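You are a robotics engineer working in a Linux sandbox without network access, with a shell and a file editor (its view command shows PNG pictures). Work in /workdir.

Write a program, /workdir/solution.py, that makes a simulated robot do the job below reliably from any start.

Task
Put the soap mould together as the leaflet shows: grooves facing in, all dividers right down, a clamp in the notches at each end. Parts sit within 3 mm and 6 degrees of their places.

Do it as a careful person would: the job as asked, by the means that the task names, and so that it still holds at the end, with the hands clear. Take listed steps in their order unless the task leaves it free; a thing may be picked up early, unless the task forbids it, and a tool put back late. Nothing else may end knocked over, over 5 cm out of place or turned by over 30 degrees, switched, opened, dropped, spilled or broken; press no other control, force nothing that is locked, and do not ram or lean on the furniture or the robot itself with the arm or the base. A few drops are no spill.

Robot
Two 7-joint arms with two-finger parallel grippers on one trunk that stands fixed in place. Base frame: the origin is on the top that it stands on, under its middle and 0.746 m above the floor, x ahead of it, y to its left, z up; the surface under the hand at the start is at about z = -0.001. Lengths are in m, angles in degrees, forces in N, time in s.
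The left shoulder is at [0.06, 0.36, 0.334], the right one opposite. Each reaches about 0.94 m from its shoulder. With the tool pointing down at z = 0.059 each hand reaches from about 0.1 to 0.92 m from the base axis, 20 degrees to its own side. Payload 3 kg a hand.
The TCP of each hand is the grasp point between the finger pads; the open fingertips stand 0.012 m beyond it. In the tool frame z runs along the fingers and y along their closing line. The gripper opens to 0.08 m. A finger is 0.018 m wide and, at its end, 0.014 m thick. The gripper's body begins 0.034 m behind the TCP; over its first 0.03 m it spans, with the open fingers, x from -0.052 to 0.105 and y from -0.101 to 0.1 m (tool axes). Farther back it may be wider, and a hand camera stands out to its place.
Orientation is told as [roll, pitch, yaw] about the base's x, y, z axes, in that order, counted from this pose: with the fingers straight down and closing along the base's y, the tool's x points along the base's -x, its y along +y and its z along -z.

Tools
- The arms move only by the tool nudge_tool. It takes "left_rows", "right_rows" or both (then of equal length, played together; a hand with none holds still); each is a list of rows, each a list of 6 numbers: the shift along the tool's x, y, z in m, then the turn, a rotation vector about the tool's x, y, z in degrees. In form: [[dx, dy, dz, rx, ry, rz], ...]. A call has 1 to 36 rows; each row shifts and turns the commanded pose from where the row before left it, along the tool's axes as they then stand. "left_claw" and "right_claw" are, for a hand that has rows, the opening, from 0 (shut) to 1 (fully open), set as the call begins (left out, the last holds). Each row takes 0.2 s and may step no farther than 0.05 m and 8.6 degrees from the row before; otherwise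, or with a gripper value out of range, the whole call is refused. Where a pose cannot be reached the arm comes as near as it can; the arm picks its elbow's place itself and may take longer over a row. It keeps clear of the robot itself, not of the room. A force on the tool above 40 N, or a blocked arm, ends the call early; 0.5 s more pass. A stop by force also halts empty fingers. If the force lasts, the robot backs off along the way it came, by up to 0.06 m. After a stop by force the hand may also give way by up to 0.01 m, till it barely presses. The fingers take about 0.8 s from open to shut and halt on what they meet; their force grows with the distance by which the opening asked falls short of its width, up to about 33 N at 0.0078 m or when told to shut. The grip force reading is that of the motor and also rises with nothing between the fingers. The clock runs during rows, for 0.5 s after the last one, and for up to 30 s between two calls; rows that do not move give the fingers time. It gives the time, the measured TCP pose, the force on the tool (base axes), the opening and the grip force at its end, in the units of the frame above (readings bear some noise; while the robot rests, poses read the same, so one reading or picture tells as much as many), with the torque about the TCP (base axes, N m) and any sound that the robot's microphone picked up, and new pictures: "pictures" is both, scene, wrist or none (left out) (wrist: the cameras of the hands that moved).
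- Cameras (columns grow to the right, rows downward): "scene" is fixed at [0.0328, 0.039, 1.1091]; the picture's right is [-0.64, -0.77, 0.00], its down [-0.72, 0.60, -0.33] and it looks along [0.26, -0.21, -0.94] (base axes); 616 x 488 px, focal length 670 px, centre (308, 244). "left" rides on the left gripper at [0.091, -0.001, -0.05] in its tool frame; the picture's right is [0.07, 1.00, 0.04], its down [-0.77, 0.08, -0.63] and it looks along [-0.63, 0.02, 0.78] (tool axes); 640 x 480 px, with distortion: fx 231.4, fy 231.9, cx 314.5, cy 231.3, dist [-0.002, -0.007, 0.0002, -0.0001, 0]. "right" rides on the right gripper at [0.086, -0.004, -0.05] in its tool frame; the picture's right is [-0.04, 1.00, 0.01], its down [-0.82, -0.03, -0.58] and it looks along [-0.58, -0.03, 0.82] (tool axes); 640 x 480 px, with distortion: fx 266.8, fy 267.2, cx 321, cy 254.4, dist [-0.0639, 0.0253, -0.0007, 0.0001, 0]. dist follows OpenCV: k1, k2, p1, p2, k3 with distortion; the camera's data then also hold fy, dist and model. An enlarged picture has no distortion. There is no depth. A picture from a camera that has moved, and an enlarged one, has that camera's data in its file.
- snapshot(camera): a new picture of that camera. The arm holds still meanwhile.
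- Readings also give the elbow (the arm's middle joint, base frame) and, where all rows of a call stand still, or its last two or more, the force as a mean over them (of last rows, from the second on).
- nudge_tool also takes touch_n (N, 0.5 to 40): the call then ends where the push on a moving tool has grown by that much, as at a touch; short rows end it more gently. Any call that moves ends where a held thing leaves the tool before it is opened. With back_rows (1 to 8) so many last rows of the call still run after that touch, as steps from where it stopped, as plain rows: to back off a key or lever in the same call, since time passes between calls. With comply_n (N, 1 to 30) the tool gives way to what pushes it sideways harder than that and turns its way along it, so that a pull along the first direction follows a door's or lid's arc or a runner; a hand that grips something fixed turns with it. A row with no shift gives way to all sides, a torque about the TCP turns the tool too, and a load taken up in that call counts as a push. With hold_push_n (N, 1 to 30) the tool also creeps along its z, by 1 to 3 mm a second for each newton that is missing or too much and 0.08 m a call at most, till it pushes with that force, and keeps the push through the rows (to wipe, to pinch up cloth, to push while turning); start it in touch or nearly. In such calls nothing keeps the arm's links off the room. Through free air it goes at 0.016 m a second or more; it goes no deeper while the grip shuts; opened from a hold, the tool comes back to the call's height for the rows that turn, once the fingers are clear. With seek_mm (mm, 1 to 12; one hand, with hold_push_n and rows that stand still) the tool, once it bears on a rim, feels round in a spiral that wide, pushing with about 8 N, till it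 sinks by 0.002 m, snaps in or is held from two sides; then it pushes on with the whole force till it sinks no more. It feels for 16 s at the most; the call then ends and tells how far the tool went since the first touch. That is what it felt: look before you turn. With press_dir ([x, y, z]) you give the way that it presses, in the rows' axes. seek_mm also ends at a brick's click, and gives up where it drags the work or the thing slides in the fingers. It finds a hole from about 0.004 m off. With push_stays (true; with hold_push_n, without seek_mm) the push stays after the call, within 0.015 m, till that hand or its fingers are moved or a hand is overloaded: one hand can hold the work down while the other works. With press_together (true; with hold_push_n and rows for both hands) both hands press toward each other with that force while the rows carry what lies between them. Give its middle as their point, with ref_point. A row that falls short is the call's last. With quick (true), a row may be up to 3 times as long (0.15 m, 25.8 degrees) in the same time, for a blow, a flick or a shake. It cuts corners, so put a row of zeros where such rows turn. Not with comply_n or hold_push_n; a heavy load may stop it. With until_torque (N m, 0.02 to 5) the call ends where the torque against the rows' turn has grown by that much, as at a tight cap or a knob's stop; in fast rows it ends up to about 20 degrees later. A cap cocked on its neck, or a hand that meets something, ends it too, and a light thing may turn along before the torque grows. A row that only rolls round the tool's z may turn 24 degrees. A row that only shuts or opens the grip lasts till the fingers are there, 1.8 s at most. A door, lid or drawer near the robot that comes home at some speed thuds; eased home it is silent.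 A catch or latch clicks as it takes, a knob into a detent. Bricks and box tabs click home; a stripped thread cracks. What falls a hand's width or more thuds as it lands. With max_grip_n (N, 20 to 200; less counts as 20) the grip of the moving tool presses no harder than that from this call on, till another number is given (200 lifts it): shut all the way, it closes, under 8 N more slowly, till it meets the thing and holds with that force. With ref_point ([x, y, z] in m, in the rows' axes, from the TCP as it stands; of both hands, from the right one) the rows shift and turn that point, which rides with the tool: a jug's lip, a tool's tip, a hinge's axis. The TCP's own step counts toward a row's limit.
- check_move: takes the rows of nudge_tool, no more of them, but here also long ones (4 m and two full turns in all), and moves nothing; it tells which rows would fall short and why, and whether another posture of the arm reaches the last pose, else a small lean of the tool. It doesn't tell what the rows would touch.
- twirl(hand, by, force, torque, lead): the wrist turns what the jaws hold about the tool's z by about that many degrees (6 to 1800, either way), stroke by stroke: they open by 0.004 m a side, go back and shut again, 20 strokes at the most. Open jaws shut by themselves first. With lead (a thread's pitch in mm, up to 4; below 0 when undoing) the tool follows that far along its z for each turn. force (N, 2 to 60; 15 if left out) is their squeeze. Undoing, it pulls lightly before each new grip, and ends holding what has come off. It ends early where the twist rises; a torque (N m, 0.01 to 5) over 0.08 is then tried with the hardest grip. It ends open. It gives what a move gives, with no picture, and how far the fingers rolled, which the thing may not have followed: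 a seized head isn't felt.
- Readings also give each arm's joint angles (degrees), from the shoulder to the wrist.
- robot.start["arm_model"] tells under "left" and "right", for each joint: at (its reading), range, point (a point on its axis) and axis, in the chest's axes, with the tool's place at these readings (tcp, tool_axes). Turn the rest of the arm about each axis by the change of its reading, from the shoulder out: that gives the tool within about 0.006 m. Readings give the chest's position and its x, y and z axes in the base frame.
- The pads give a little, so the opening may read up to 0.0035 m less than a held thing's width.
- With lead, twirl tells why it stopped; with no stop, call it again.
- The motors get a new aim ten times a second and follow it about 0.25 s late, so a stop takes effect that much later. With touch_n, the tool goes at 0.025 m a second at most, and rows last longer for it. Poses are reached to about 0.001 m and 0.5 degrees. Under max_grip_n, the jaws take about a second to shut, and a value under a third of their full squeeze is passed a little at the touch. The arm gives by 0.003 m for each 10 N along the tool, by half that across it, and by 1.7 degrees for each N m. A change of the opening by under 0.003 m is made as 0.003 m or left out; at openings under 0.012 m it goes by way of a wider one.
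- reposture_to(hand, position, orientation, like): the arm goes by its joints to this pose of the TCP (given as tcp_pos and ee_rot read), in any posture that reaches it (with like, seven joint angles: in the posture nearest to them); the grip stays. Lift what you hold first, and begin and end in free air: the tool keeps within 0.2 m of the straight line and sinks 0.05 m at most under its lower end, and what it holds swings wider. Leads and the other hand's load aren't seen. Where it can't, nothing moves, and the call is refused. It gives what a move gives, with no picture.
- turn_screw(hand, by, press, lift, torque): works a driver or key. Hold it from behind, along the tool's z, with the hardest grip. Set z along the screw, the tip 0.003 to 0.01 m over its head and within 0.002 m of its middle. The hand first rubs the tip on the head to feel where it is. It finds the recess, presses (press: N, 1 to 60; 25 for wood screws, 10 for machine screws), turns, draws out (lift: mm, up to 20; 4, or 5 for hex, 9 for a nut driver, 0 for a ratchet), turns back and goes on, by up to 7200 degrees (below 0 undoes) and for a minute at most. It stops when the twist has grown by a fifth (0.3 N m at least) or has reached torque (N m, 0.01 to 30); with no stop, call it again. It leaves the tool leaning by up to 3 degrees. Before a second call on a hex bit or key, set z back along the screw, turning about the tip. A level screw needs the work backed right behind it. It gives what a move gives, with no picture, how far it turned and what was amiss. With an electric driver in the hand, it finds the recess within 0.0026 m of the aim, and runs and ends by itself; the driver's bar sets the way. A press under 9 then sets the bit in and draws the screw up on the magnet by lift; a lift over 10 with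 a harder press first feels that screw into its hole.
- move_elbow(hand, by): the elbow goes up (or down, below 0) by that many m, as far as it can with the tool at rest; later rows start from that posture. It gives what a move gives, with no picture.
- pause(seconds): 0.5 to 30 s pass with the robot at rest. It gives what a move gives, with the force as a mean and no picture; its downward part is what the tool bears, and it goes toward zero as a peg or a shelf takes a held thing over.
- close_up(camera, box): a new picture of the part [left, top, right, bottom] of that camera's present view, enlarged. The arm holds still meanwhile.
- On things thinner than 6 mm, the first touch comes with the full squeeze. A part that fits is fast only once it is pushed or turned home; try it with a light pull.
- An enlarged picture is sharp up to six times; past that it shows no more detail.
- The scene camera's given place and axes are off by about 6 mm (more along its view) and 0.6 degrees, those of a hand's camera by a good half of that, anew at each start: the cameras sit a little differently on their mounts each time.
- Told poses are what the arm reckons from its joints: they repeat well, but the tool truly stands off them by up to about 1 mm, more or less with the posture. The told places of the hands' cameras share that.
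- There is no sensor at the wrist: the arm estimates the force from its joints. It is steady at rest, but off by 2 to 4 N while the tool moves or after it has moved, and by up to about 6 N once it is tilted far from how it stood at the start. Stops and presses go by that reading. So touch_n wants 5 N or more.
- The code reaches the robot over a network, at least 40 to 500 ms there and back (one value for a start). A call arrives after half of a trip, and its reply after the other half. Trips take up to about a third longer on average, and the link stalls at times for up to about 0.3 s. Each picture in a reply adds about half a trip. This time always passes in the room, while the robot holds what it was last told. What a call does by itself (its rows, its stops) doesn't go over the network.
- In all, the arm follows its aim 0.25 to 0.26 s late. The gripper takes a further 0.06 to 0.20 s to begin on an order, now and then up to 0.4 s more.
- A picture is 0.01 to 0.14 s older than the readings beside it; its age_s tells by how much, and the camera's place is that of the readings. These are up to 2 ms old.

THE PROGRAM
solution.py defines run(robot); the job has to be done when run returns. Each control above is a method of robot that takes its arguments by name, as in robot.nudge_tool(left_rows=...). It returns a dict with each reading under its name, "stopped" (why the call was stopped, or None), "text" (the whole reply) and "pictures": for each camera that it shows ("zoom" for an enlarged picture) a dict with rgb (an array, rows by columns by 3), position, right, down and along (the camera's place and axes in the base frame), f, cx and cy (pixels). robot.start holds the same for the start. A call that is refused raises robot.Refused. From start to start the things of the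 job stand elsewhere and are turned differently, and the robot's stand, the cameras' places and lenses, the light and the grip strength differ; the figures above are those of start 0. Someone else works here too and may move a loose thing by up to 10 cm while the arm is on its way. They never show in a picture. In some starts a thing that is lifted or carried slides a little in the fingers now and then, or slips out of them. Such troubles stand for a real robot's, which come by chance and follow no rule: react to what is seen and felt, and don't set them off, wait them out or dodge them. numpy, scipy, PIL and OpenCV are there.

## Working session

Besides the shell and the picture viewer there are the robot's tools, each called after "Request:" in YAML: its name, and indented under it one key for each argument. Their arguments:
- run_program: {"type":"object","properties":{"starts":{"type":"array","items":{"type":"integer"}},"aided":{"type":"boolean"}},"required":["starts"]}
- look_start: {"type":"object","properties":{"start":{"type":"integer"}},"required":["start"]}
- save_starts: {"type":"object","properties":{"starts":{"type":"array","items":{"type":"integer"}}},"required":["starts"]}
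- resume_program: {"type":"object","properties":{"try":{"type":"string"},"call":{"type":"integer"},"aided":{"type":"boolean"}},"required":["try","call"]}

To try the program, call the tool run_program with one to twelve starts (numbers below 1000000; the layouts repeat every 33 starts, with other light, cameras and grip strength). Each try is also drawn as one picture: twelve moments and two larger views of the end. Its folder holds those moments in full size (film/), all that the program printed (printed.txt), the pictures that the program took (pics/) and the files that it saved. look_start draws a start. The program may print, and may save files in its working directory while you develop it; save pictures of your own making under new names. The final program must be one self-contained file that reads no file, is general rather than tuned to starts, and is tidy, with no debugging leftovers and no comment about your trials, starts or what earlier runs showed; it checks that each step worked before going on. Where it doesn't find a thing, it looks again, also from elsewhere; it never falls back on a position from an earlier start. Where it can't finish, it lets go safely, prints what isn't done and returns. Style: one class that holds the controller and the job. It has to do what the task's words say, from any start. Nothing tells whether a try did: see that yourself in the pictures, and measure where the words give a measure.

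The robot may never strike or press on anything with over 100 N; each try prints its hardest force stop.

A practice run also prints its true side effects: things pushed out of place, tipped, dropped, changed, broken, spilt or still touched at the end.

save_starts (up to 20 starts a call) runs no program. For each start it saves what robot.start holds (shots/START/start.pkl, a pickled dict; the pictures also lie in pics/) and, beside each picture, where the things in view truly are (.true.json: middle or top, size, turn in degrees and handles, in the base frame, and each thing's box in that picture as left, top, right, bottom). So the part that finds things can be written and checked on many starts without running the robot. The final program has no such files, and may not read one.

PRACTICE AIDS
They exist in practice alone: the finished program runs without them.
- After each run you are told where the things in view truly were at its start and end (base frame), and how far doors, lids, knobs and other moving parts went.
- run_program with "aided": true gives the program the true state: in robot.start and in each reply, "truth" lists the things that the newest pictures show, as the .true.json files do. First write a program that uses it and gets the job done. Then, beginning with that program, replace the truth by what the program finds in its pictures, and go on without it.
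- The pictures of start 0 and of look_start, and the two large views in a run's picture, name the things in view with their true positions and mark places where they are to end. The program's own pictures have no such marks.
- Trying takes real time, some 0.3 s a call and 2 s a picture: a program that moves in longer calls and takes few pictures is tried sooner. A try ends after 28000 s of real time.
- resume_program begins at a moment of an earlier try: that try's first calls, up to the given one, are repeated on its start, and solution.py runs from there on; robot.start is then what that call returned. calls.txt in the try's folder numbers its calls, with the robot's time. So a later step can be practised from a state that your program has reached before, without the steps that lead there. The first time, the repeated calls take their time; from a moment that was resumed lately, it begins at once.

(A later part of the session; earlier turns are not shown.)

```bash
cd /workdir && cat src/a_head.py src/b_motion.py
```

```text
"""Assembles the soap mould with two arms.

Every thing is a box with box-shaped cuts.  The hand cameras find the things from 3-D line
segments and track them by fitting their edges.  One hand carries a part while the other
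watches from the side, so that the part is lined up with its grooves before it goes down.

A part's x runs along its length, y through its thickness (grooves on +y) and z up.
"""
import itertools
from types import SimpleNamespace as Record

import cv2
import numpy as np
from numpy.linalg import inv, norm
from scipy.ndimage import gaussian_filter1d
from scipy.spatial.transform import Rotation

MM = 0.001
HANDS = ("left", "right")
OTHER = {"left": "right", "right": "left"}
SIDE = {"left": 1, "right": -1}

# The arms.
JOINT_RANGE = np.array([[-164, 164], [-99, 99], [-164, 164], [6, 174], [-164, 164], [-33, 179], [-209, 119]], float)
JOINT_SIGN = {"left": np.array([-1, 1, -1, 1, -1, 1, -1.0]), "right": np.ones(7)}
SHOULDER = {hand: np.array([0.06, 0.36 * SIDE[hand], 0.334]) for hand in HANDS}
UPPER_ARM = np.array([0.0825, 0, 0.316])
FOREARM = np.array([-0.0825, 0, 0.384])
WRIST = np.array([-0.088, 0, 0.207])
PARKED = np.array([-1, -36, -34, 146, -21, 66, -21.0])
CAMERA_POLE = [((-0.02, 0, 0.05), (0.093, 0.03, 0.057)), ((0, 0, 0.03), (0.055, 0.055, 0.04)),
               ((-0.08, 0, 0.6), (0.102, 0.025, 0.6))]
# The arms keep to the table, which ends this far behind the leaflet.
TABLE_END = 0.19
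TOOL_DOWN = np.diag([-1.0, 1, -1, 1])
FULL_OPENING = 0.08
FINGERTIP = 0.012

# The things, in mm before their common scale is measured: size, then (middle, size) of each cut.
THROUGH = 999
BEVEL = 0.5
SLOT_Y, SLOT_DEPTH = 67.5, 8
CROSS_X, END_X, CLAMP_X = 47.5, 97.5, 118
GROOVE_DEPTH, NOTCH_DEPTH, CLAMP_LEG = 4, 6, 16
RIM, SLIT = 42, 26
DESIGN = {
    "base": ((290, 176, 20), [((0, y, 10), (272, 13, 2 * SLOT_DEPTH)) for y in (-SLOT_Y, SLOT_Y)]),
    "long wall": ((270, 12, 50),
                  [((x, 6, 0), (4.2, 2 * GROOVE_DEPTH, THROUGH)) for x in (-CROSS_X, 0, CROSS_X)]
                  + [((x, 6, 0), (11.4, 2 * GROOVE_DEPTH, THROUGH)) for x in (-END_X, END_X)]
                  + [((x, 0, 25), (17.2, THROUGH, 2 * NOTCH_DEPTH)) for x in (-CLAMP_X, CLAMP_X)]),
    "end wall": ((130, 10, 42), [((0, 5, 0), (4.2, 2 * GROOVE_DEPTH, THROUGH))]),
    "long divider": ((192, 3, 52), [((x, 0, 26), (4.2, THROUGH, 53)) for x in (-CROSS_X, 0, CROSS_X)]),
    "cross divider": ((130, 3, 52), [((0, 0, -26), (4.2, THROUGH, 53))]),
    "clamp": ((158, 16, 28), [((0, 0, -14), (148, THROUGH, 2 * CLAMP_LEG))]),
    "leaflet": ((420, 4, 297), []),
}
COUNT = {"long wall": 2, "end wall": 2, "long divider": 1, "cross divider": 3, "clamp": 2}
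ORDER = list(COUNT)
# The board that the job stands on, and the pairs of pegs on it: their height (m) and place (in half lengths of a part).
BOARD_THICKNESS, PEG_HEIGHT, PEG_X = 0.011, 0.011, 0.6
RACKED = ("long wall", "end wall", "long divider", "cross divider")
# Where along its length a part may be gripped.
GRIP_X = {"long wall": (0, 25, 50, 72), "end wall": (0, 20, 38), "long divider": (0, 24, 48, 68),
          "cross divider": (20, 30, 42), "clamp": (0, 22, 42, 56)}
# As a part goes in: how far its first end leads, and how far that end keeps from its wall at first.
ENTRY = {"long wall": (6, 0.5), "end wall": (6, 1.5), "long divider": (6, 1.5),
         "cross divider": (3, 0), "clamp": (12, -1.5)}
# A part that stands this high (m) in its seat is not yet right down.
HIGH = 0.0016
# What passing a part to the other hand adds to the cost of a plan.
PASS_COST = 8
MOST_STEPS, MOST_MISHAPS, MOST_MISSES, MOST_PRESSES = 120, 30, 3, 3
# The range of (red - blue) / (red + blue) of each thing.
TINT = {"base": (0.05, 1), "long wall": (0.18, 1), "end wall": (0.18, 1), "long divider": (-1, -0.08),
        "cross divider": (-0.15, 0.3), "clamp": (-0.2, 0.3), "leaflet": (-1, 1)}


def turn(axis, angle):
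    """Rotation matrices about a coordinate axis, by angles in radians."""
    angle = np.asarray(angle, float)
    matrix = np.zeros(angle.shape + (3, 3))
    i, j = (axis + 1) % 3, (axis + 2) % 3
    matrix[..., axis, axis] = 1
    matrix[..., i, i] = matrix[..., j, j] = np.cos(angle)
    matrix[..., j, i] = np.sin(angle)
    matrix[..., i, j] = -np.sin(angle)
    return matrix


def frame(position, axes=np.eye(3)):
    position = np.asarray(position, float)
    matrix = np.zeros(position.shape[:-1] + (4, 4))
    matrix[..., :3, :3], matrix[..., :3, 3], matrix[..., 3, 3] = axes, position, 1
    return matrix


def pose(x=0.0, y=0.0, z=0.0, roll=0.0, pitch=0.0, yaw=0.0):
    return frame((x, y, z), Rotation.from_euler("xyz", (roll, pitch, yaw), degrees=True).as_matrix())


def twist(vector):
    return frame(vector[:3], Rotation.from_rotvec(vector[3:]).as_matrix())


def untwist(matrix):
    return np.r_[matrix[:3, 3], Rotation.from_matrix(matrix[:3, :3]).as_rotvec()]


def gap(a, b):
    """Distance and angle (degrees) between two poses."""
    step = untwist(inv(a) @ b)
    return norm(step[:3]), np.degrees(norm(step[3:]))


def heading(place):
    return np.degrees(np.arctan2(place[1, 0], place[0, 0]))


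def skew(angle):
    """How far an angle is from the nearest quarter turn."""
    return (angle + 45) % 90 - 45


def carry(matrix, points):
    """Points moved by one pose, or by each of several."""
    shift = matrix[:3, 3] if matrix.ndim == 2 else matrix[..., None, :3, 3]
    return np.asarray(points, float) @ np.swapaxes(matrix[..., :3, :3], -1, -2) + shift


def unit(vectors):
    return vectors / (norm(vectors, axis=-1, keepdims=True) + 1e-12)


def grid(*values):
    return np.array(list(itertools.product(*values)), float)


def slack(shift, angle):
    """Standard deviations of a pose, from mm and degrees."""
    return np.r_[np.broadcast_to(shift, 3) * MM, np.radians(np.broadcast_to(angle, 3))]


def box_distance(points, place, half):
    over = np.moveaxis(abs(carry(inv(place), points)) - half, -1, 0).copy()
    return norm(np.maximum(over, 0), axis=0) + np.minimum(over.max(0), 0)


def arm_shape(hand, joints):
    """Tool poses, and centres and radii of balls that cover the arm from its foot to its wrist."""
    angles = np.radians(np.atleast_2d(joints)) * JOINT_SIGN[hand]
    axes = [turn(2, 0 * angles[:, 0])]
    for i in range(7):
        axes.append(axes[-1] @ turn(2 - i % 2, angles[:, i]))
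    shoulder = SHOULDER[hand]
    elbow = shoulder + axes[3] @ UPPER_ARM
    wrist = elbow + axes[4] @ FOREARM
    balls = [(shoulder, 0, -30, 0, -310, 105), (shoulder, 0, 0, 0, -190, 70), (shoulder, 1, 0, -20, -100, 75),
             (shoulder, 1, 0, -65, 0, 68), (shoulder, 1, 0, 65, 0, 68), (shoulder, 2, 0, 20, 100, 72),
             (shoulder, 3, 0, 0, 200, 65), (elbow, 3, 0, 50, 0, 68), (elbow, 3, 0, -50, 0, 68),
             (elbow, 4, -75, 0, 85, 65), (wrist, 5, 0, 0, -210, 62), (wrist, 5, 0, -55, -120, 50),
             (wrist, 5, 0, -75, 0, 62), (wrist, 5, 0, 0, 0, 58), (wrist, 6, -88, 0, -35, 55),
             (wrist, 6, -88, 0, 25, 52)]
    centres = np.stack([origin + axes[i] @ (x, y * SIDE[hand], z) * MM for origin, i, x, y, z, _ in balls], 1)
    return frame(wrist + axes[6] @ WRIST, axes[7]), centres, np.array([ball[-1] for ball in balls]) * MM


def hand_shape(opening, fine=False):
    """Balls (x, y, z, radius) that cover the gripper and its camera, in the tool frame."""
    inner = opening / MM / 2
    balls = [grid([0], np.linspace(-78, 78, 7), [-61, -85], [29]), grid([0], [-94, 94], [-46], [12]),
             [(0, 0, -130, 48), (-42, -42, -128, 32), (-42, 42, -128, 32), (96, 0, -58, 24), (55, 0, -80, 14)]]
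    if fine:
        for z in np.arange(11, -36, -4.0):
            outer = inner + 13 + min(12, 0.3 * (11 - z))
            across = np.linspace(inner + 1, outer, 4)
            balls.append(grid([-8, -4, 0, 4, 8], np.r_[across, -across], [z], [1]))
    else:
        balls += [grid([0], [-inner - 8, inner + 8], [1], [14]), grid([0], [-inner - 13, inner + 13], [-20], [16])]
    return np.vstack(balls) * MM


def solve_arm(hand, tool):
    """All joint angles that put the tool at a pose, the last joint taken in steps."""
    q7 = np.radians(np.arange(*JOINT_RANGE[6], 2.0)) * JOINT_SIGN[hand][6]
    axes6 = tool[:3, :3] @ turn(2, -q7)
    reach = tool[:3, 3] - axes6 @ WRIST - SHOULDER[hand]
    a, b = norm(UPPER_ARM), norm(FOREARM)
    found = []
    with np.errstate(invalid="ignore"):
        q4 = (np.arccos(((reach ** 2).sum(1) - a * a - b * b) / (2 * a * b))
              + np.arctan2(UPPER_ARM[0], UPPER_ARM[2]) - np.arctan2(FOREARM[0], FOREARM[2]))
        reach4 = turn(1, -q4) @ UPPER_ARM + FOREARM
        reach6 = np.einsum("nji,nj->ni", axes6, reach)
        bend = np.arccos(reach4[:, 2] / np.hypot(reach6[:, 0], reach6[:, 2]))
        for branch in (1, -1):
            q6 = branch * bend - np.arctan2(reach6[:, 0], reach6[:, 2])
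            reach5 = np.einsum("nij,nj->ni", turn(1, q6), reach6)
            q5 = np.pi * (reach4[:, 0] < 0) - np.arctan2(reach5[:, 1], reach5[:, 0])
            axes3 = axes6 @ turn(1, -q6) @ turn(2, -q5) @ turn(1, -q4)
            for way in (1, -1):
                q = np.c_[np.arctan2(way * axes3[:, 1, 2], way * axes3[:, 0, 2]), way * np.arccos(axes3[:, 2, 2]),
                          np.arctan2(way * axes3[:, 2, 1], -way * axes3[:, 2, 0]), q4, q5, q6]
                found.append(np.degrees(np.c_[(q + np.pi) % (2 * np.pi) - np.pi, q7]) * JOINT_SIGN[hand])
        joints = np.vstack(found)
        twists = abs(joints[:, ::2].T)
        return joints[(joint_room(joints) > 1.5) & (twists[0] + twists[1] < 185)
                      & (twists[1] < 120) & (twists[2] < 145)]


def adjust_arm(hand, joints, tool):
    """The joint angles near given ones that put the tool at a pose, as a list of one or none."""
    for _ in range(16):
        tools = arm_shape(hand, joints + np.eye(8, 7, -1) * 0.01)[0]
        miss = untwist(inv(tools[0]) @ tool)
        if norm(miss) < 1e-4:
            return joints[None]
        change = inv(tools[0]) @ tools[1:] / 0.01
        slopes = np.c_[change[:, :3, 3], change[:, (2, 0, 1), (1, 2, 0)]].T
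        free = np.ones(7)
        for _ in range(2):
            step = np.linalg.pinv(slopes * free, 1e-3) @ miss
            wish = joints + step / max(1, abs(step).max() / 15)
            allowed = wish.clip(JOINT_RANGE[:, 0] + 1, JOINT_RANGE[:, 1] - 1)
            free = wish == allowed
        joints = allowed
    return np.zeros((0, 7))


def joint_room(joints):
    return np.minimum(joints - JOINT_RANGE[:, 0], JOINT_RANGE[:, 1] - joints).min(-1)


def solid(size, cuts, piece=10):
    """A box less its cuts: the boxes, and its edges in short pieces with the normals of their two faces."""
    half = np.array(size) / 2
    cuts = np.array(cuts, float).reshape(-1, 2, 3)
    low, high = cuts[:, 0] - cuts[:, 1] / 2, cuts[:, 0] + cuts[:, 1] / 2
    planes = [np.unique(np.clip(np.r_[low[:, a], high[:, a], -half[a], half[a]], -half[a], half[a])) for a in range(3)]
    cells = np.stack(np.meshgrid(*[(p[1:] + p[:-1]) / 2 for p in planes], indexing="ij"), -1)[..., None, :]
    filled = np.pad(~((cells > low) & (cells < high)).all(-1).any(-1), 1)
    pieces, eye = [], np.eye(3)
    for a, b, c in ((0, 1, 2), (1, 2, 0), (2, 0, 1)):
        along = filled.transpose(a, b, c)[1:-1]
        for j, k in itertools.product(range(len(planes[b])), range(len(planes[c]))):
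            last = 0
            for around, stretch in itertools.groupby(tuple(x.ravel()) for x in along[:, j:j + 2, k:k + 2]):
                first, last = last, last + len(list(stretch))
                around = np.reshape(around, (2, 2)).astype(int)
                if around.sum() % 2:
                    start, end = planes[a][first] + 0.7, planes[a][last] - 0.7
                    marks = np.linspace(start, end, int(np.ceil((end - start) / piece)) + 1)
                    pieces += [np.r_[eye[a] * (u + v) / 2 + eye[b] * planes[b][j] + eye[c] * planes[c][k],
                                     eye[a] * (v - u) / 2, eye[b] * (around[0].sum() - around[1].sum()),
                                     eye[c] * (around[:, 0].sum() - around[:, 1].sum()), around.sum() == 1]
                               for u, v in zip(marks, marks[1:])]
    pieces = np.array(pieces)
    return Record(half=half * MM, low=np.r_[[-half], low] * MM, high=np.r_[[half], high] * MM,
                  middle=pieces[:, :3] * MM, arm=pieces[:, 3:6] * MM, face1=pieces[:, 6:9], face2=pieces[:, 9:12],
                  convex=pieces[:, 12] > 0)


def crosses(points, eye, place, low, high):
    """Whether the lines from points to an eye pass through the first box, other than within a later one."""
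    back = inv(place)
    start = carry(back, points).T.copy()[:, None]
    way = carry(back, eye)[:, None, None] - start + 1e-12
    a, b = (low.T[..., None] - start) / way, (high.T[..., None] - start) / way
    enter, leave = np.minimum(a, b).max(0, initial=0), np.maximum(a, b).min(0, initial=1)
    return (enter[0] < leave[0]) & ~((enter[1:] <= enter[0] + 1e-9) & (leave[1:] >= leave[0] - 1e-9)).any(0)


def link(local, parent=None, **more):
    """A pose to be estimated, which may ride on another."""
    return Record(key=object(), local=local, parent=parent, **more)


def where(node):
    return node.local if node.parent is None else where(node.parent) @ node.local


def lineage(node):
    return [] if node is None else [node] + lineage(node.parent)


def hang(node, parent, place=None):
    """Lets a node ride on another parent, at its present or a given place."""
    place = where(node) if place is None else place
    node.local, node.parent = place if parent is None else inv(where(parent)) @ place, parent


def place_all(nodes, poses):
    for node, local in zip(nodes, poses):
        node.local = local


class MouldAssembler:
    """The controller of both arms and the job.  A step that fails raises RuntimeError."""

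    def __init__(self, robot):
        self.robot = robot
        self.reading = robot.start
        self.random = np.random.default_rng(0)
        self.lens = {hand: robot.start["pictures"][hand] for hand in HANDS}
        self.told_mount = {hand: inv(self.told(hand)) @ self.camera_of(self.lens[hand]) for hand in HANDS}
        self.mount = {hand: link(self.told_mount[hand], slack=slack(3.5, 0.5)) for hand in HANDS}
        self.tool = {hand: link(self.told(hand), told=self.told(hand), slack=slack(0.5, 0.12)) for hand in HANDS}
        self.held = dict.fromkeys(HANDS)
        self.things = []
        self.base = None
        self.seats = []
        self.leads = []
        self.lost_course = np.zeros(3)
        self.least_evidence = 38
        self.snags = []
        self.rack_heading = 0
        self.at_work = []
        self.steps = 0
        self.table = 0.005
        self.bench = pose(0.55)
        self.set_scale(0.97)

    def set_scale(self, scale):
        self.scale = scale
        self.shapes = {kind: solid(size, cuts, 25) if kind == "leaflet"
                       else solid(np.array(size) * scale, np.array(cuts) * scale, 10 * scale)
                       for kind, (size, cuts) in DESIGN.items()}

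    # ---------------------------------------------------------------- moving

    def told(self, hand):
        return pose(*self.reading[hand + "_tcp_pos"], *self.reading[hand + "_ee_rot"]) @ TOOL_DOWN

    def joints(self, hand):
        return np.array(self.reading[hand + "_joint angles"], float)

    def opening(self, hand):
        return self.reading[hand + "_gripper_width"]

    def force(self, hand):
        return np.array(self.reading[hand + "_ft_force"], float)

    def note_tool(self, hand, told):
        """Starts a new estimate of the tool's pose; over a short way the arm's error stays what it was."""
        last = self.tool[hand]
        distance, angle = gap(last.told, told)
        error = inv(last.told) @ last.local if distance < 0.04 and angle < 8 else np.eye(4)
        self.tool[hand] = link(told @ error, told=told, slack=last.slack)
        if self.held[hand]:
            self.held[hand].parent = self.tool[hand]

    def glide(self, hand, *targets, step=0.025, rest=0, opening=None, **options):
        """Moves the tool along straight lines through poses; tells whether it got there unstopped."""
        rows, here = [], self.told(hand)
        for target in targets:
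            distance, angle = gap(here, target)
            count = int(max(1, np.ceil(distance / step), np.ceil(angle / min(7, 500 * step))))
            whole = untwist(inv(here) @ target)
            for i in range(count):
                row = untwist(inv(twist(whole * i / count)) @ twist(whole * (i + 1) / count))
                rows.append(np.r_[row[:3], np.degrees(row[3:])].tolist())
            here = target
        rows += [[0.0] * 6] * rest
        if opening is not None:
            options[hand + "_claw"] = float(np.clip(opening / FULL_OPENING, 0, 1))
        for first in range(0, len(rows), 36):
            self.reading = self.robot.nudge_tool(**{hand + "_rows": rows[first:first + 36]}, **options)
            if self.reading["stopped"]:
                break
        self.note_tool(hand, self.told(hand))
        self.check_load(hand)
        distance, angle = gap(self.told(hand), here)
        DS.miss = inv(here) @ self.told(hand)  #DBG
        return not self.reading["stopped"] and distance < 0.005 and angle < 3

    def balls(self, hand, joints):
        """Centres and radii of the balls of an arm, its hand and its load."""
        tools, centres, radii = arm_shape(hand, joints)
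        extra, load = hand_shape(self.opening(hand)), self.held[hand]
        if load:
            half = self.shapes[load.kind].half - 0.006
            points = grid(np.linspace(-half[0], half[0], int(half[0] / 0.01) + 2), [0], [-half[2], 0, half[2]])
            extra = np.r_[extra, np.c_[carry(load.local, points), np.full(len(points), 0.012)]]
        return np.concatenate([centres, carry(tools, extra[:, :3])], 1), np.r_[radii, extra[:, 3]]

    def room_around(self, points, without=()):
        """Distance of points from the table, its far end, the camera pole and all known things."""
        room = np.minimum(points[..., 2] - self.table, TABLE_END - carry(inv(self.bench), points)[..., 0])
        for middle, half in CAMERA_POLE:
            room = np.minimum(room, box_distance(points, frame(middle), half))
        for thing in self.things:
            if thing not in without and thing not in self.held.values():
                half, place = self.shapes[thing.kind].half, where(thing)
                room = np.minimum(room, box_distance(points, place, half))
        return room

    def clearance(self, hand, joints, other=None):
        """For each posture, how far the arm stays from the room, and from itself and the other arm.

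        The other arm is taken where it is, or in each of the given postures.
        """
        centres, radii = self.balls(hand, joints)
        room = (self.room_around(centres[:, 5:]) - radii[5:]).min(1)
        own = np.minimum(*[(norm(centres[:, far:, None] - centres[:, None, :near], axis=-1)
                            - radii[far:, None] - radii[:near]).min((1, 2)) for far, near in ((10, 6), (16, 7))])
        theirs, sizes = self.balls(OTHER[hand], self.joints(OTHER[hand]) if other is None else other)
        for each in theirs:
            apart = norm(centres[:, 5:, None] - each, axis=-1) - radii[5:, None] - sizes
            own = np.minimum(own, apart.min((1, 2)))
        return np.c_[room, own]

    def postures(self, hand, tool, near=None, other=PARKED, room=(0.01, 0.02)):
        """Some postures with enough clearance for a tool pose, the easiest first; or the nearest to a given one."""
        if near is None:
            joints = solve_arm(hand, tool)
            cost = (abs(joints[:, 2]) + 0.3 * abs(joints[:, 4]) + 0.1 * abs(joints[:, 0])
                    - 6 * np.minimum(joint_room(joints), 14))
            joints = joints[np.argsort(cost)[[i * (i + 1) for i in range(10) if i * (i + 1) < len(cost)]]]
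        else:
            joints = adjust_arm(hand, near, tool)
        return joints[(self.clearance(hand, joints, other) >= room).all(1)] if len(joints) else joints

    def posture(self, *args, **options):
        return next(iter(self.postures(*args, **options)), None)

    def overhang(self, hand, joints):
        """How far postures take a held part beyond the middle of the table, where it would be safe to fall."""
        if not self.held[hand]:
            return 0
        places = arm_shape(hand, joints)[0][:, :3, 3]
        return box_distance(places, self.bench @ pose(-0.22), (0.2, 0.42, 0.42)).max(initial=0)

    @staticmethod
    def legs(hand, start, goal, is_free):
        """The straight way between two postures in legs that the arm accepts, or None if it isn't free."""
        way = np.linspace(start, goal, int(abs(goal - start)[:4].sum() / 3 + abs(goal - start)[4:].sum() / 8) + 3)
        if not is_free(way):
            return None
        track = arm_shape(hand, way)[0][:, :3, 3]
        stray = norm(track - np.linspace(track[0], track[-1], len(track)), axis=1).max()
        sink = min(track[0, 2], track[-1, 2]) - track[:, 2].min()
        count = int(np.ceil(np.sqrt(max(stray / 0.12, sink / 0.025, 0.5))))
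        return list(np.linspace(start, goal, count + 1)[1:])

    def route(self, hand, goal, detour):
        """Postures that lead to a goal clear of everything, by way of raised ones where needed."""
        start = self.joints(hand)
        at_ends = self.clearance(hand, [start, goal]) - 0.003
        stops, ways = [start, goal], {0: []}

        def needed(way):
            from_ends = abs(way[:, None] - [start, goal]).max(2, keepdims=True)
            return np.minimum((0.025, 0.045), (at_ends + from_ends * (0.001, 0.0002)).min(1))

        def is_free(way):
            return (self.overhang(hand, way) < self.overhang(hand, [start, goal]) + 0.026 + 0.002 * len(stops)
                    and (self.clearance(hand, way) >= needed(way)).all())

        def join(a, b):
            legs = b not in ways and 1 not in ways and self.legs(hand, stops[a], stops[b], is_free)
            if legs:
                ways[b] = ways[a] + legs
                for c in range(len(stops)):
                    join(b, c)

        if not detour:
            join(0, 1)
        for attempt in itertools.takewhile(lambda _: 1 not in ways and len(stops) < 40, range(150)):
            spread = min(1, attempt / 30 + 0.3 * detour)
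            share = (0.5, 0, 1, self.random.random())[attempt % 4]
            between = start + share * (goal - start) + self.random.normal(size=7) * 8 * spread
            shift = [0, 0, 0.08] + self.random.normal(size=3) * 0.08 * spread
            shift[2] = abs(shift[2])
            tool = frame(shift) @ arm_shape(hand, between)[0][0]
            for stop in self.postures(hand, tool, between, None, needed(between[None])):
                stops.append(stop)
                for a in list(ways):
                    join(a, len(stops) - 1)
        return ways.get(1)

    def follow(self, hand, way, halvings=3):
        """Takes the arm through postures and tells whether it arrived.

        A leg that is refused is halved, and at last taken by rows.
        """
        for joints in way:
            (tool,), (centres,), _ = arm_shape(hand, joints)
            angles = Rotation.from_matrix((tool @ TOOL_DOWN)[:3, :3]).as_euler("xyz", degrees=True)
            try:
                self.reading = self.robot.reposture_to(hand=hand, position=tool[:3, 3].tolist(),
                                                       orientation=angles.tolist(), like=joints.tolist())
                self.note_tool(hand, self.told(hand))
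                self.check_load(hand)
            except self.robot.Refused:
                if halvings:
                    self.follow(hand, [(self.joints(hand) + joints) / 2, joints], halvings - 1)
                else:
                    self.glide(hand, tool)
            if self.reading["stopped"]:
                raise RuntimeError(f"the {hand} arm has met something")
            distance, angle = gap(self.told(hand), tool)
            if distance > 0.01 or angle > 5 or abs(arm_shape(hand, self.joints(hand))[1] - centres).max() > 0.08:
                return False
        return True

    def resting(self, hand):
        """A posture out of the other arm's way; a held part stays over the table."""
        for yaw in (0, 45, -45, 90, -90) if self.held[hand] else ():
            tool = self.bench @ pose(-0.16, 0.38 * SIDE[hand], self.table + 0.24, yaw=yaw) @ TOOL_DOWN
            joints = self.posture(hand, tool, room=(0.03, 0.05))
            if joints is not None:
                return joints
        return PARKED

    def try_travel(self, hand, goal, may_shoo=True):
        """Takes the arm to a posture through free air; the other arm gives way if it must and may."""
        if abs(self.joints(hand) - goal).max() < 2:
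            return True
        if self.clearance(hand, goal)[0, 1] > (0.05 if may_shoo else 0):
            for detour in (False, True):
                way = self.route(hand, goal, detour)
                if way and self.follow(hand, way):
                    return True
        if not may_shoo:
            return False
        if not self.retire(OTHER[hand], False) and self.retire(hand, False):
            self.retire(OTHER[hand], False)
        return self.try_travel(hand, goal, False)

    def retire(self, hand, may_shoo=True):
        return self.try_travel(hand, self.resting(hand), may_shoo)

    def travel(self, hand, goal, may_shoo=True):
        if not self.try_travel(hand, goal, may_shoo) and not (
                self.retire(hand, may_shoo) and self.try_travel(hand, goal, may_shoo)):
            raise RuntimeError(f"the {hand} arm finds no way")

    def rise(self, hand, height):
        """Takes the tool straight up, to a height over the table if it is lower."""
        lack = self.table + height - self.told(hand)[2, 3]
        if lack > 0.002:
            self.glide(hand, pose(z=lack) @ self.told(hand), step=0.01)

    def check_load(self, hand):
        part = self.held[hand]
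        if part and (self.opening(hand) < 0.4 * part.width or "left the tool" in (self.reading["stopped"] or "")):
            self.held[hand] = None
            self.forget(part)
            raise RuntimeError(f"the {part.kind} has slipped out of the fingers")
```

```bash
cd /workdir && cat src/c_see.py src/d_fit.py
```

```text
    # ---------------------------------------------------------------- looking

    @staticmethod
    def camera_of(picture):
        axes = np.array([picture["right"], picture["down"], picture["along"]]).T
        return frame(picture["position"], Rotation.from_matrix(axes).as_matrix())

    def shoot(self, hand, boxes):
        """Enlarged pictures of parts of a hand camera's view."""
        shots = [self.robot.close_up(camera=hand, box=[int(x) for x in box])["pictures"]["zoom"] for box in boxes]
        self.note_tool(hand, self.camera_of(shots[-1]) @ inv(self.told_mount[hand]))
        hands = [(where(self.tool[each]), self.opening(each)) for each in HANDS]
        return [Record(rgb=np.ascontiguousarray(shot["rgb"]), focal=shot["f"], hand=hand, tool=self.tool[hand],
                       centre=np.array([shot["cx"], shot["cy"]]) - 0.5, hands=hands) for shot in shots]

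    def sweep(self, hand, shift=0.0):
        """Pictures of the hand's half of the table, from above everything that stands on it."""
        pictures = []
        for x, y in zip((0.3, 0.47, 0.36, 0.52, 0.28, 0.43, 0.25, 0.49), np.linspace(0.56, -0.07, 8) + shift):
            joints = self.posture(hand, pose(x, y * SIDE[hand], 0.33, pitch=150 * (x - 0.33)) @ TOOL_DOWN)
            if joints is not None and self.try_travel(hand, joints):
                pictures += self.shoot(hand, [(0, 0, 380, 285), (260, 0, 640, 285)])
        return pictures

    def corners(self, thing):
        return carry(where(thing), grid((-1, 1), (-1, 1), (-1, 1)) * self.shapes[thing.kind].half)

    def box_around(self, hand, points, pad):
        """The part of a hand camera's view that shows points and some room around them."""
        lens = self.lens[hand]
        local = carry(inv(where(self.tool[hand]) @ self.mount[hand].local), points)
        local = (local[:, None] + grid((-pad, pad), (-pad, pad), [0])).reshape(-1, 3)
        rays = (local / np.maximum(local[:, 2:], 0.01)).clip((-1.6, -1.2, 1), (1.6, 1.2, 1))
        matrix = np.array([[lens["f"], 0, lens["cx"]], [0, lens.get("fy", lens["f"]), lens["cy"]], [0, 0, 1]])
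        pixels = cv2.projectPoints(rays, np.zeros(3), np.zeros(3), matrix, lens.get("dist"))[0][:, 0]
        size = np.array(lens["rgb"].shape[1::-1])
        low, high = pixels.min(0).clip(0, size), pixels.max(0).clip(0, size)
        half = size / 2 * max(((high - low) / size).max(), 0.18)
        middle = ((low + high) / 2).clip(half, size - half)
        return np.r_[middle - half, middle + half]

    def take_vantage(self, hand, points, azimuth, elevation, distance, beside=None, blind=0.5):
        """Brings a camera to where it sees points, as near as may be to a wished bearing and distance from them.

        With beside (postures of the other arm) that arm stays at work, and the opposite bearing is as good.
        Blind is the share of the points that may be hidden.
        """
        centre, views = points.mean(0), []
        mount = self.mount[hand].local
        working = [] if beside is None else [(where(self.tool[OTHER[hand]]), self.opening(OTHER[hand]))]
        blockers = [thing for thing in self.things if thing.kind == "leaflet"]
        for _ in range(700):
            around, up, back, swing, dip = self.random.normal(size=5) * (40, 12, 0.05, 15, 10)
            bearing = azimuth + around + 180 * self.random.integers(1 + len(working))
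            height = np.clip(elevation + up, 20, 88)
            eye = centre + pose(pitch=-height, yaw=bearing)[:3, 0] * (distance + abs(back))
            tool = pose(pitch=height - 62 + dip, yaw=bearing + 180 + swing) @ TOOL_DOWN
            tool[:3, 3] = eye - (tool @ mount)[:3, 3]
            cost = (around / 35) ** 2 + (up / 12) ** 2 + abs(back) / 0.04 + (swing / 40) ** 2 + (dip / 25) ** 2
            views.append((cost, tool))
        views.sort(key=lambda view: view[0])
        other = self.resting(OTHER[hand]) if beside is None else beside
        for room in ((0.025, 0.04), (0.045, 0.09), (0.06, 0.13)):
            best = None
            for cost, tool in views:
                if best and cost > best[0]:
                    break
                local = carry(inv(tool @ mount), points)
                unseen = self.hidden(points, (tool @ mount)[:3, 3], working + [(tool, FULL_OPENING)], blockers)
                unseen = np.mean(unseen | (abs(local[:, :2]) > local[:, 2:] * (1, 0.75)).any(1))
                cost += 20 * unseen
                if unseen <= blind and (best is None or cost < best[0]):
                    joints = self.posture(hand, tool, other=other, room=room)
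                    if joints is not None:
                        best = cost, joints
            if best is None or self.try_travel(hand, best[1], beside is None):
                return best is not None
        return False

    # ---------------------------------------------------------------- fitting things to pictures

    def camera(self, picture):
        return where(picture.tool) @ self.mount[picture.hand].local

    def project(self, picture, places, points):
        """Columns, rows and depths of a thing's points for each of its poses, and which lie in the picture."""
        relative = np.moveaxis(inv(self.camera(picture)) @ places, -2, 0)[:3].astype(points.dtype)
        x, y, depth = relative[..., :3] @ points.T + relative[..., 3:]
        zoom = picture.focal / np.maximum(depth, 1e-3)
        column, row = x * zoom + float(picture.centre[0]), y * zoom + float(picture.centre[1])
        height, width, _ = picture.rgb.shape
        return column, row, depth, (column > 3) & (column < width - 4) & (row > 3) & (row < height - 4) & (depth > 0.02)

    def hidden(self, points, eye, hands, things):
        """Which points are behind a thing or a hand, seen from the eye."""
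        covered = np.zeros(len(points), bool)
        for thing in things:
            shape = self.shapes[thing.kind]
            covered |= crosses(points, eye, where(thing), shape.low, shape.high)
        for tool, opening in hands:
            inner = opening / MM / 2
            boxes = [((-24, -104, -140), (24, 104, -35)), ((-55, -55, -290), (55, 55, -110))]
            for near, far, back, front in ((0, 16, -12, 11), (0, 23, -26, -12), (6, 28, -40, -26)):
                boxes += [((-11, inner + near, back), (11, inner + far, front)),
                          ((-11, -inner - far, back), (11, -inner - near, front))]
            for low, high in np.array(boxes) * MM:
                covered |= crosses(points, eye, tool, low[None], high[None])
        return covered

    def trace(self, picture, thing, columns, covariance):
        """For each visible piece of a thing's edges: how it moves with the unknowns, and the edges seen near it."""
        shape, place, camera = self.shapes[thing.kind], where(thing), self.camera(picture)
        sight = carry(inv(place), camera[:3, 3]) - shape.middle
        a, b = (sight * shape.face1).sum(1), (sight * shape.face2).sum(1)
        outline = (a > 0) != (b > 0)
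        bulge = unit(np.where(outline[:, None], abs(b)[:, None] * shape.face1 + abs(a)[:, None] * shape.face2,
                              shape.face1 + shape.face2))
        outward = shape.face1 + shape.face2
        middle = shape.middle + np.where(shape.convex, BEVEL, -BEVEL)[:, None] * MM * (bulge - outward)
        column, row, depth, inside = (each.reshape(2, -1) for each in
                                      self.project(picture, place, np.r_[middle - shape.arm, middle + shape.arm]))
        ends = np.dstack([column, row])
        seen = np.flatnonzero(inside.all(0) & (norm(ends[1] - ends[0], axis=1) > 2) & (depth[0] < 0.6)
                              & np.where(shape.convex, (a > 0) | (b > 0), (a > 0) & (b > 0)))
        if len(seen):
            probes = np.vstack([(shape.middle + 0.0002 * outward + end * shape.arm)[seen] for end in (-0.8, 0.8)])
            others = [other for other in self.things if other is not thing]
            covered = self.hidden(carry(place, probes), camera[:3, 3], picture.hands, others + [thing])
            seen = seen[~covered.reshape(2, -1).any(0)]
        if not len(seen):
            return None
        ends, pixel = ends[:, seen], depth[:, seen].mean(0) / picture.focal
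        normal = unit(ends[1] - ends[0]) @ [[0, 1], [-1, 0]]
        points = carry(place, middle[seen])
        slope = np.c_[normal, -(normal * (ends.mean(0) - picture.centre)).sum(1) / picture.focal]
        pixel = pixel / norm(slope, axis=1)
        across = unit(slope) @ camera[:3, :3].T
        rows = np.zeros((len(seen), len(covariance)))
        rows[:, 0] = (across * (points - place[:3, 3])).sum(1)
        movers = [(node, where(node), 1) for node in lineage(thing)]
        movers += [(picture.tool, where(picture.tool), -1), (self.mount[picture.hand], camera, -1)]
        for node, axes, sign in movers:
            if node.key in columns:
                lever = np.cross(points - axes[:3, 3], across)
                rows[:, columns[node.key]] += sign * np.c_[across @ axes[:3, :3], lever @ axes[:3, :3]]

        doubt = np.sqrt(abs((rows @ covariance * rows).sum(1)))
        span = np.minimum((3 * doubt + 0.001) / pixel + 3, 120)
        steps = np.arange(-int(span.max()), int(span.max()) + 1)
        lattice = np.linspace(ends[0], ends[1], 10, axis=1)[:, :, None] + normal[:, None, None] * steps[:, None]
        profile = cv2.remap(picture.rgb, lattice.reshape(-1, len(steps), 2).astype(np.float32), None, cv2.INTER_LINEAR,
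                            borderMode=cv2.BORDER_REPLICATE).reshape(len(seen), 10, len(steps), 3).mean(1)
        change = norm(gaussian_filter1d(profile, 1.0, axis=1, order=1), axis=2)
        left, mid, right = change[:, :-2], change[:, 1:-1], change[:, 2:]
        is_peak = (mid >= left) & (mid > right) & (abs(steps[1:-1]) < span[:, None])
        contrast = mid / (profile[:, 1:-1].mean(2) + 25) * is_peak
        offset = steps[1:-1] + np.clip(0.5 * (left - right) / (left - 2 * mid + right - 1e-9), -1, 1)
        best = np.argsort(-contrast, axis=1)[:, :5]
        contrast = np.take_along_axis(contrast, best, 1)
        sharp = outline[seen] & ((outward[seen] @ place[2, :3] > -0.5) | (thing in self.held.values()))
        return Record(rows=rows, peaks=np.take_along_axis(offset, best, 1) * pixel[:, None], piece=seen,
                      strength=contrast ** 2 / (contrast ** 2 + 0.06 ** 2), weight=np.where(sharp, 1, 0.5),
                      blur=np.hypot(0.6 * pixel, np.where(sharp, 0.2, 0.4) * MM))

    @staticmethod
    def pool(traces):
        traces = [vars(trace) for trace in traces if trace]
        return traces and Record(**{key: np.asfortranarray(np.concatenate([trace[key] for trace in traces]))
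                                    for key in traces[0]})

    @staticmethod
    def agreement(trace, shift, widen=1.0):
        """How well each edge found agrees with its piece, when that is shifted across the line of sight."""
        return trace.strength * np.exp(-0.5 * ((trace.peaks - shift[..., None]) / (widen * trace.blur[:, None])) ** 2)

    def settle(self, trace, rows, step, prior):
        """Robust least squares from a first guess, for unknowns of unit variance about the prior."""
        for widen in (2.5, 2, 1.5, 1.5, 1, 1):
            agreement = self.agreement(trace, rows @ step, widen)
            best = agreement.max(1)
            peaks = np.take_along_axis(trace.peaks, agreement.argmax(1)[:, None], 1)[:, 0]
            weighted = rows.T * (best / (best + 0.3) / trace.blur ** 2)
            information = weighted @ rows + np.eye(len(step))
            step = np.linalg.solve(information, weighted @ peaks + prior)
        score = trace.weight @ self.agreement(trace, rows @ step).max(1) - 0.5 * ((step - prior) ** 2).sum()
        return score, step, information

    def match(self, trace, rows, count=160):
        """The step of the unknowns that fits most edges, from chains of edges paired at random."""
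        sizes, basis = np.linalg.eigh(rows.T @ rows)
        basis = basis[:, ::-1][:, :int(np.clip((sizes > (1.5 * MM) ** 2).sum(), 3, 14))]
        reduced, each = rows @ basis, np.arange(count)
        steps, spread = np.zeros((count, basis.shape[1])), np.tile(np.eye(basis.shape[1]), (count, 1, 1))
        appeal = trace.weight * trace.strength[:, 0] + 1e-6
        for _ in range(basis.shape[1] + 10):
            picks = self.random.choice(len(rows), (count, 5), p=appeal / appeal.sum())
            pulls = reduced[picks] @ spread
            doubts = (pulls * reduced[picks]).sum(2)
            chosen = (doubts * self.random.random(doubts.shape)).argmax(1)
            pick, pull = picks[each, chosen], pulls[each, chosen]
            variance = doubts[each, chosen] + trace.blur[pick] ** 2
            miss = trace.peaks[pick] - (reduced[pick] * steps).sum(1)[:, None]
            odds = trace.strength[pick] * np.exp(-0.5 * miss ** 2 / variance[:, None])
            odds /= self.random.exponential(size=miss.shape)
            gain = pull * ((odds.max(1) > 0.05) / variance)[:, None]
            steps += gain * miss[each, odds.argmax(1)][:, None]
            spread -= gain[:, :, None] * pull[:, None]
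        scores = np.array([self.agreement(trace, reduced @ step, 2).max(1) @ trace.weight - step @ step / 2
                           for step in steps])
        zero = np.zeros(rows.shape[1])
        guesses = [zero] + [basis @ steps[i] for i in np.argsort(-scores)[:4]]
        return max((self.settle(trace, rows, guess, zero) for guess in guesses), key=lambda result: result[0])

    def fit(self, pictures, things, calibrate=False, cameras=True):
        """Moves things (and the cameras) to where their edges fit the pictures, and notes how well they do."""
        nodes = [node for thing in things for node in lineage(thing)]
        nodes += [picture.tool for picture in pictures] * cameras + list(self.mount.values()) * calibrate
        nodes = list({node.key: node for node in nodes}.values())
        columns = {node.key: slice(1 + 6 * i, 7 + 6 * i) for i, node in enumerate(nodes)}
        prior = np.concatenate([[0.015 if calibrate else 1e-7]] + [node.slack for node in nodes])
        covariance, total = np.diag(prior ** 2), np.zeros(len(prior))

        def advance(step):
            total[:] += step
            for node in nodes:
                node.local = node.local @ twist(step[columns[node.key]])
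            if calibrate:
                self.set_scale(self.scale * (1 + step[0]))

        def judge(thing, trace, step):
            """The edges across a thing count apart, as the long ones still fit when it has slid lengthwise."""
            support = trace.weight * self.agreement(trace, trace.rows @ step, 1.3).max(1)
            across = self.shapes[thing.kind].arm[trace.piece, 0] == 0
            thing.seen = trace.weight.sum()
            mean = support.sum() / thing.seen
            thing.quality = min(mean, 0.08 + (support[across].sum() + 3 * mean) / (trace.weight[across].sum() + 3))
            thing.evidence = support.sum() - 0.4 * thing.seen

        for thing in things:
            thing.seen = thing.quality = thing.evidence = 0
            trace = self.pool(self.trace(picture, thing, columns, covariance) for picture in pictures)
            if trace:
                root = np.linalg.cholesky(covariance)
                _, step, information = self.match(trace, trace.rows @ root)
                judge(thing, trace, root @ step)
                if thing.quality > 0.2:
                    advance(root @ step)
                    covariance = root @ inv(information) @ root.T
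        for _ in range(2):
            traces = [(thing, self.pool(self.trace(picture, thing, columns, covariance) for picture in pictures))
                      for thing in things if thing.quality > 0.2]
            joint = self.pool(trace for _, trace in traces)
            if joint:
                _, step, information = self.settle(joint, joint.rows * prior, 0 * prior, -total / prior)
                for thing, trace in traces:
                    if trace:
                        judge(thing, trace, step * prior)
                advance(step * prior)
                covariance = inv(information) * np.outer(prior, prior)

    def choose(self, pictures, things, places, favour=0):
        """Fits things with the first of them at each of several poses, and keeps what the pictures bear out best.

        The favour is added to the evidence for the first pose.
        """
        start, results = [thing.local for thing in things], []
        for place in places:
            place_all(things, start)
            hang(things[0], things[0].parent, place)
            self.fit(pictures, things, cameras=False)
            evidence = sum(thing.evidence for thing in things) + (0 if results else favour)
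            results.append((evidence, [thing.local for thing in things]))
        dbg('  choose', things[0].kind, [round(r[0]) for r in results])  #DBG
        place_all(things, max(results, key=lambda result: result[0])[1])
        self.fit(pictures, things, cameras=False)
```

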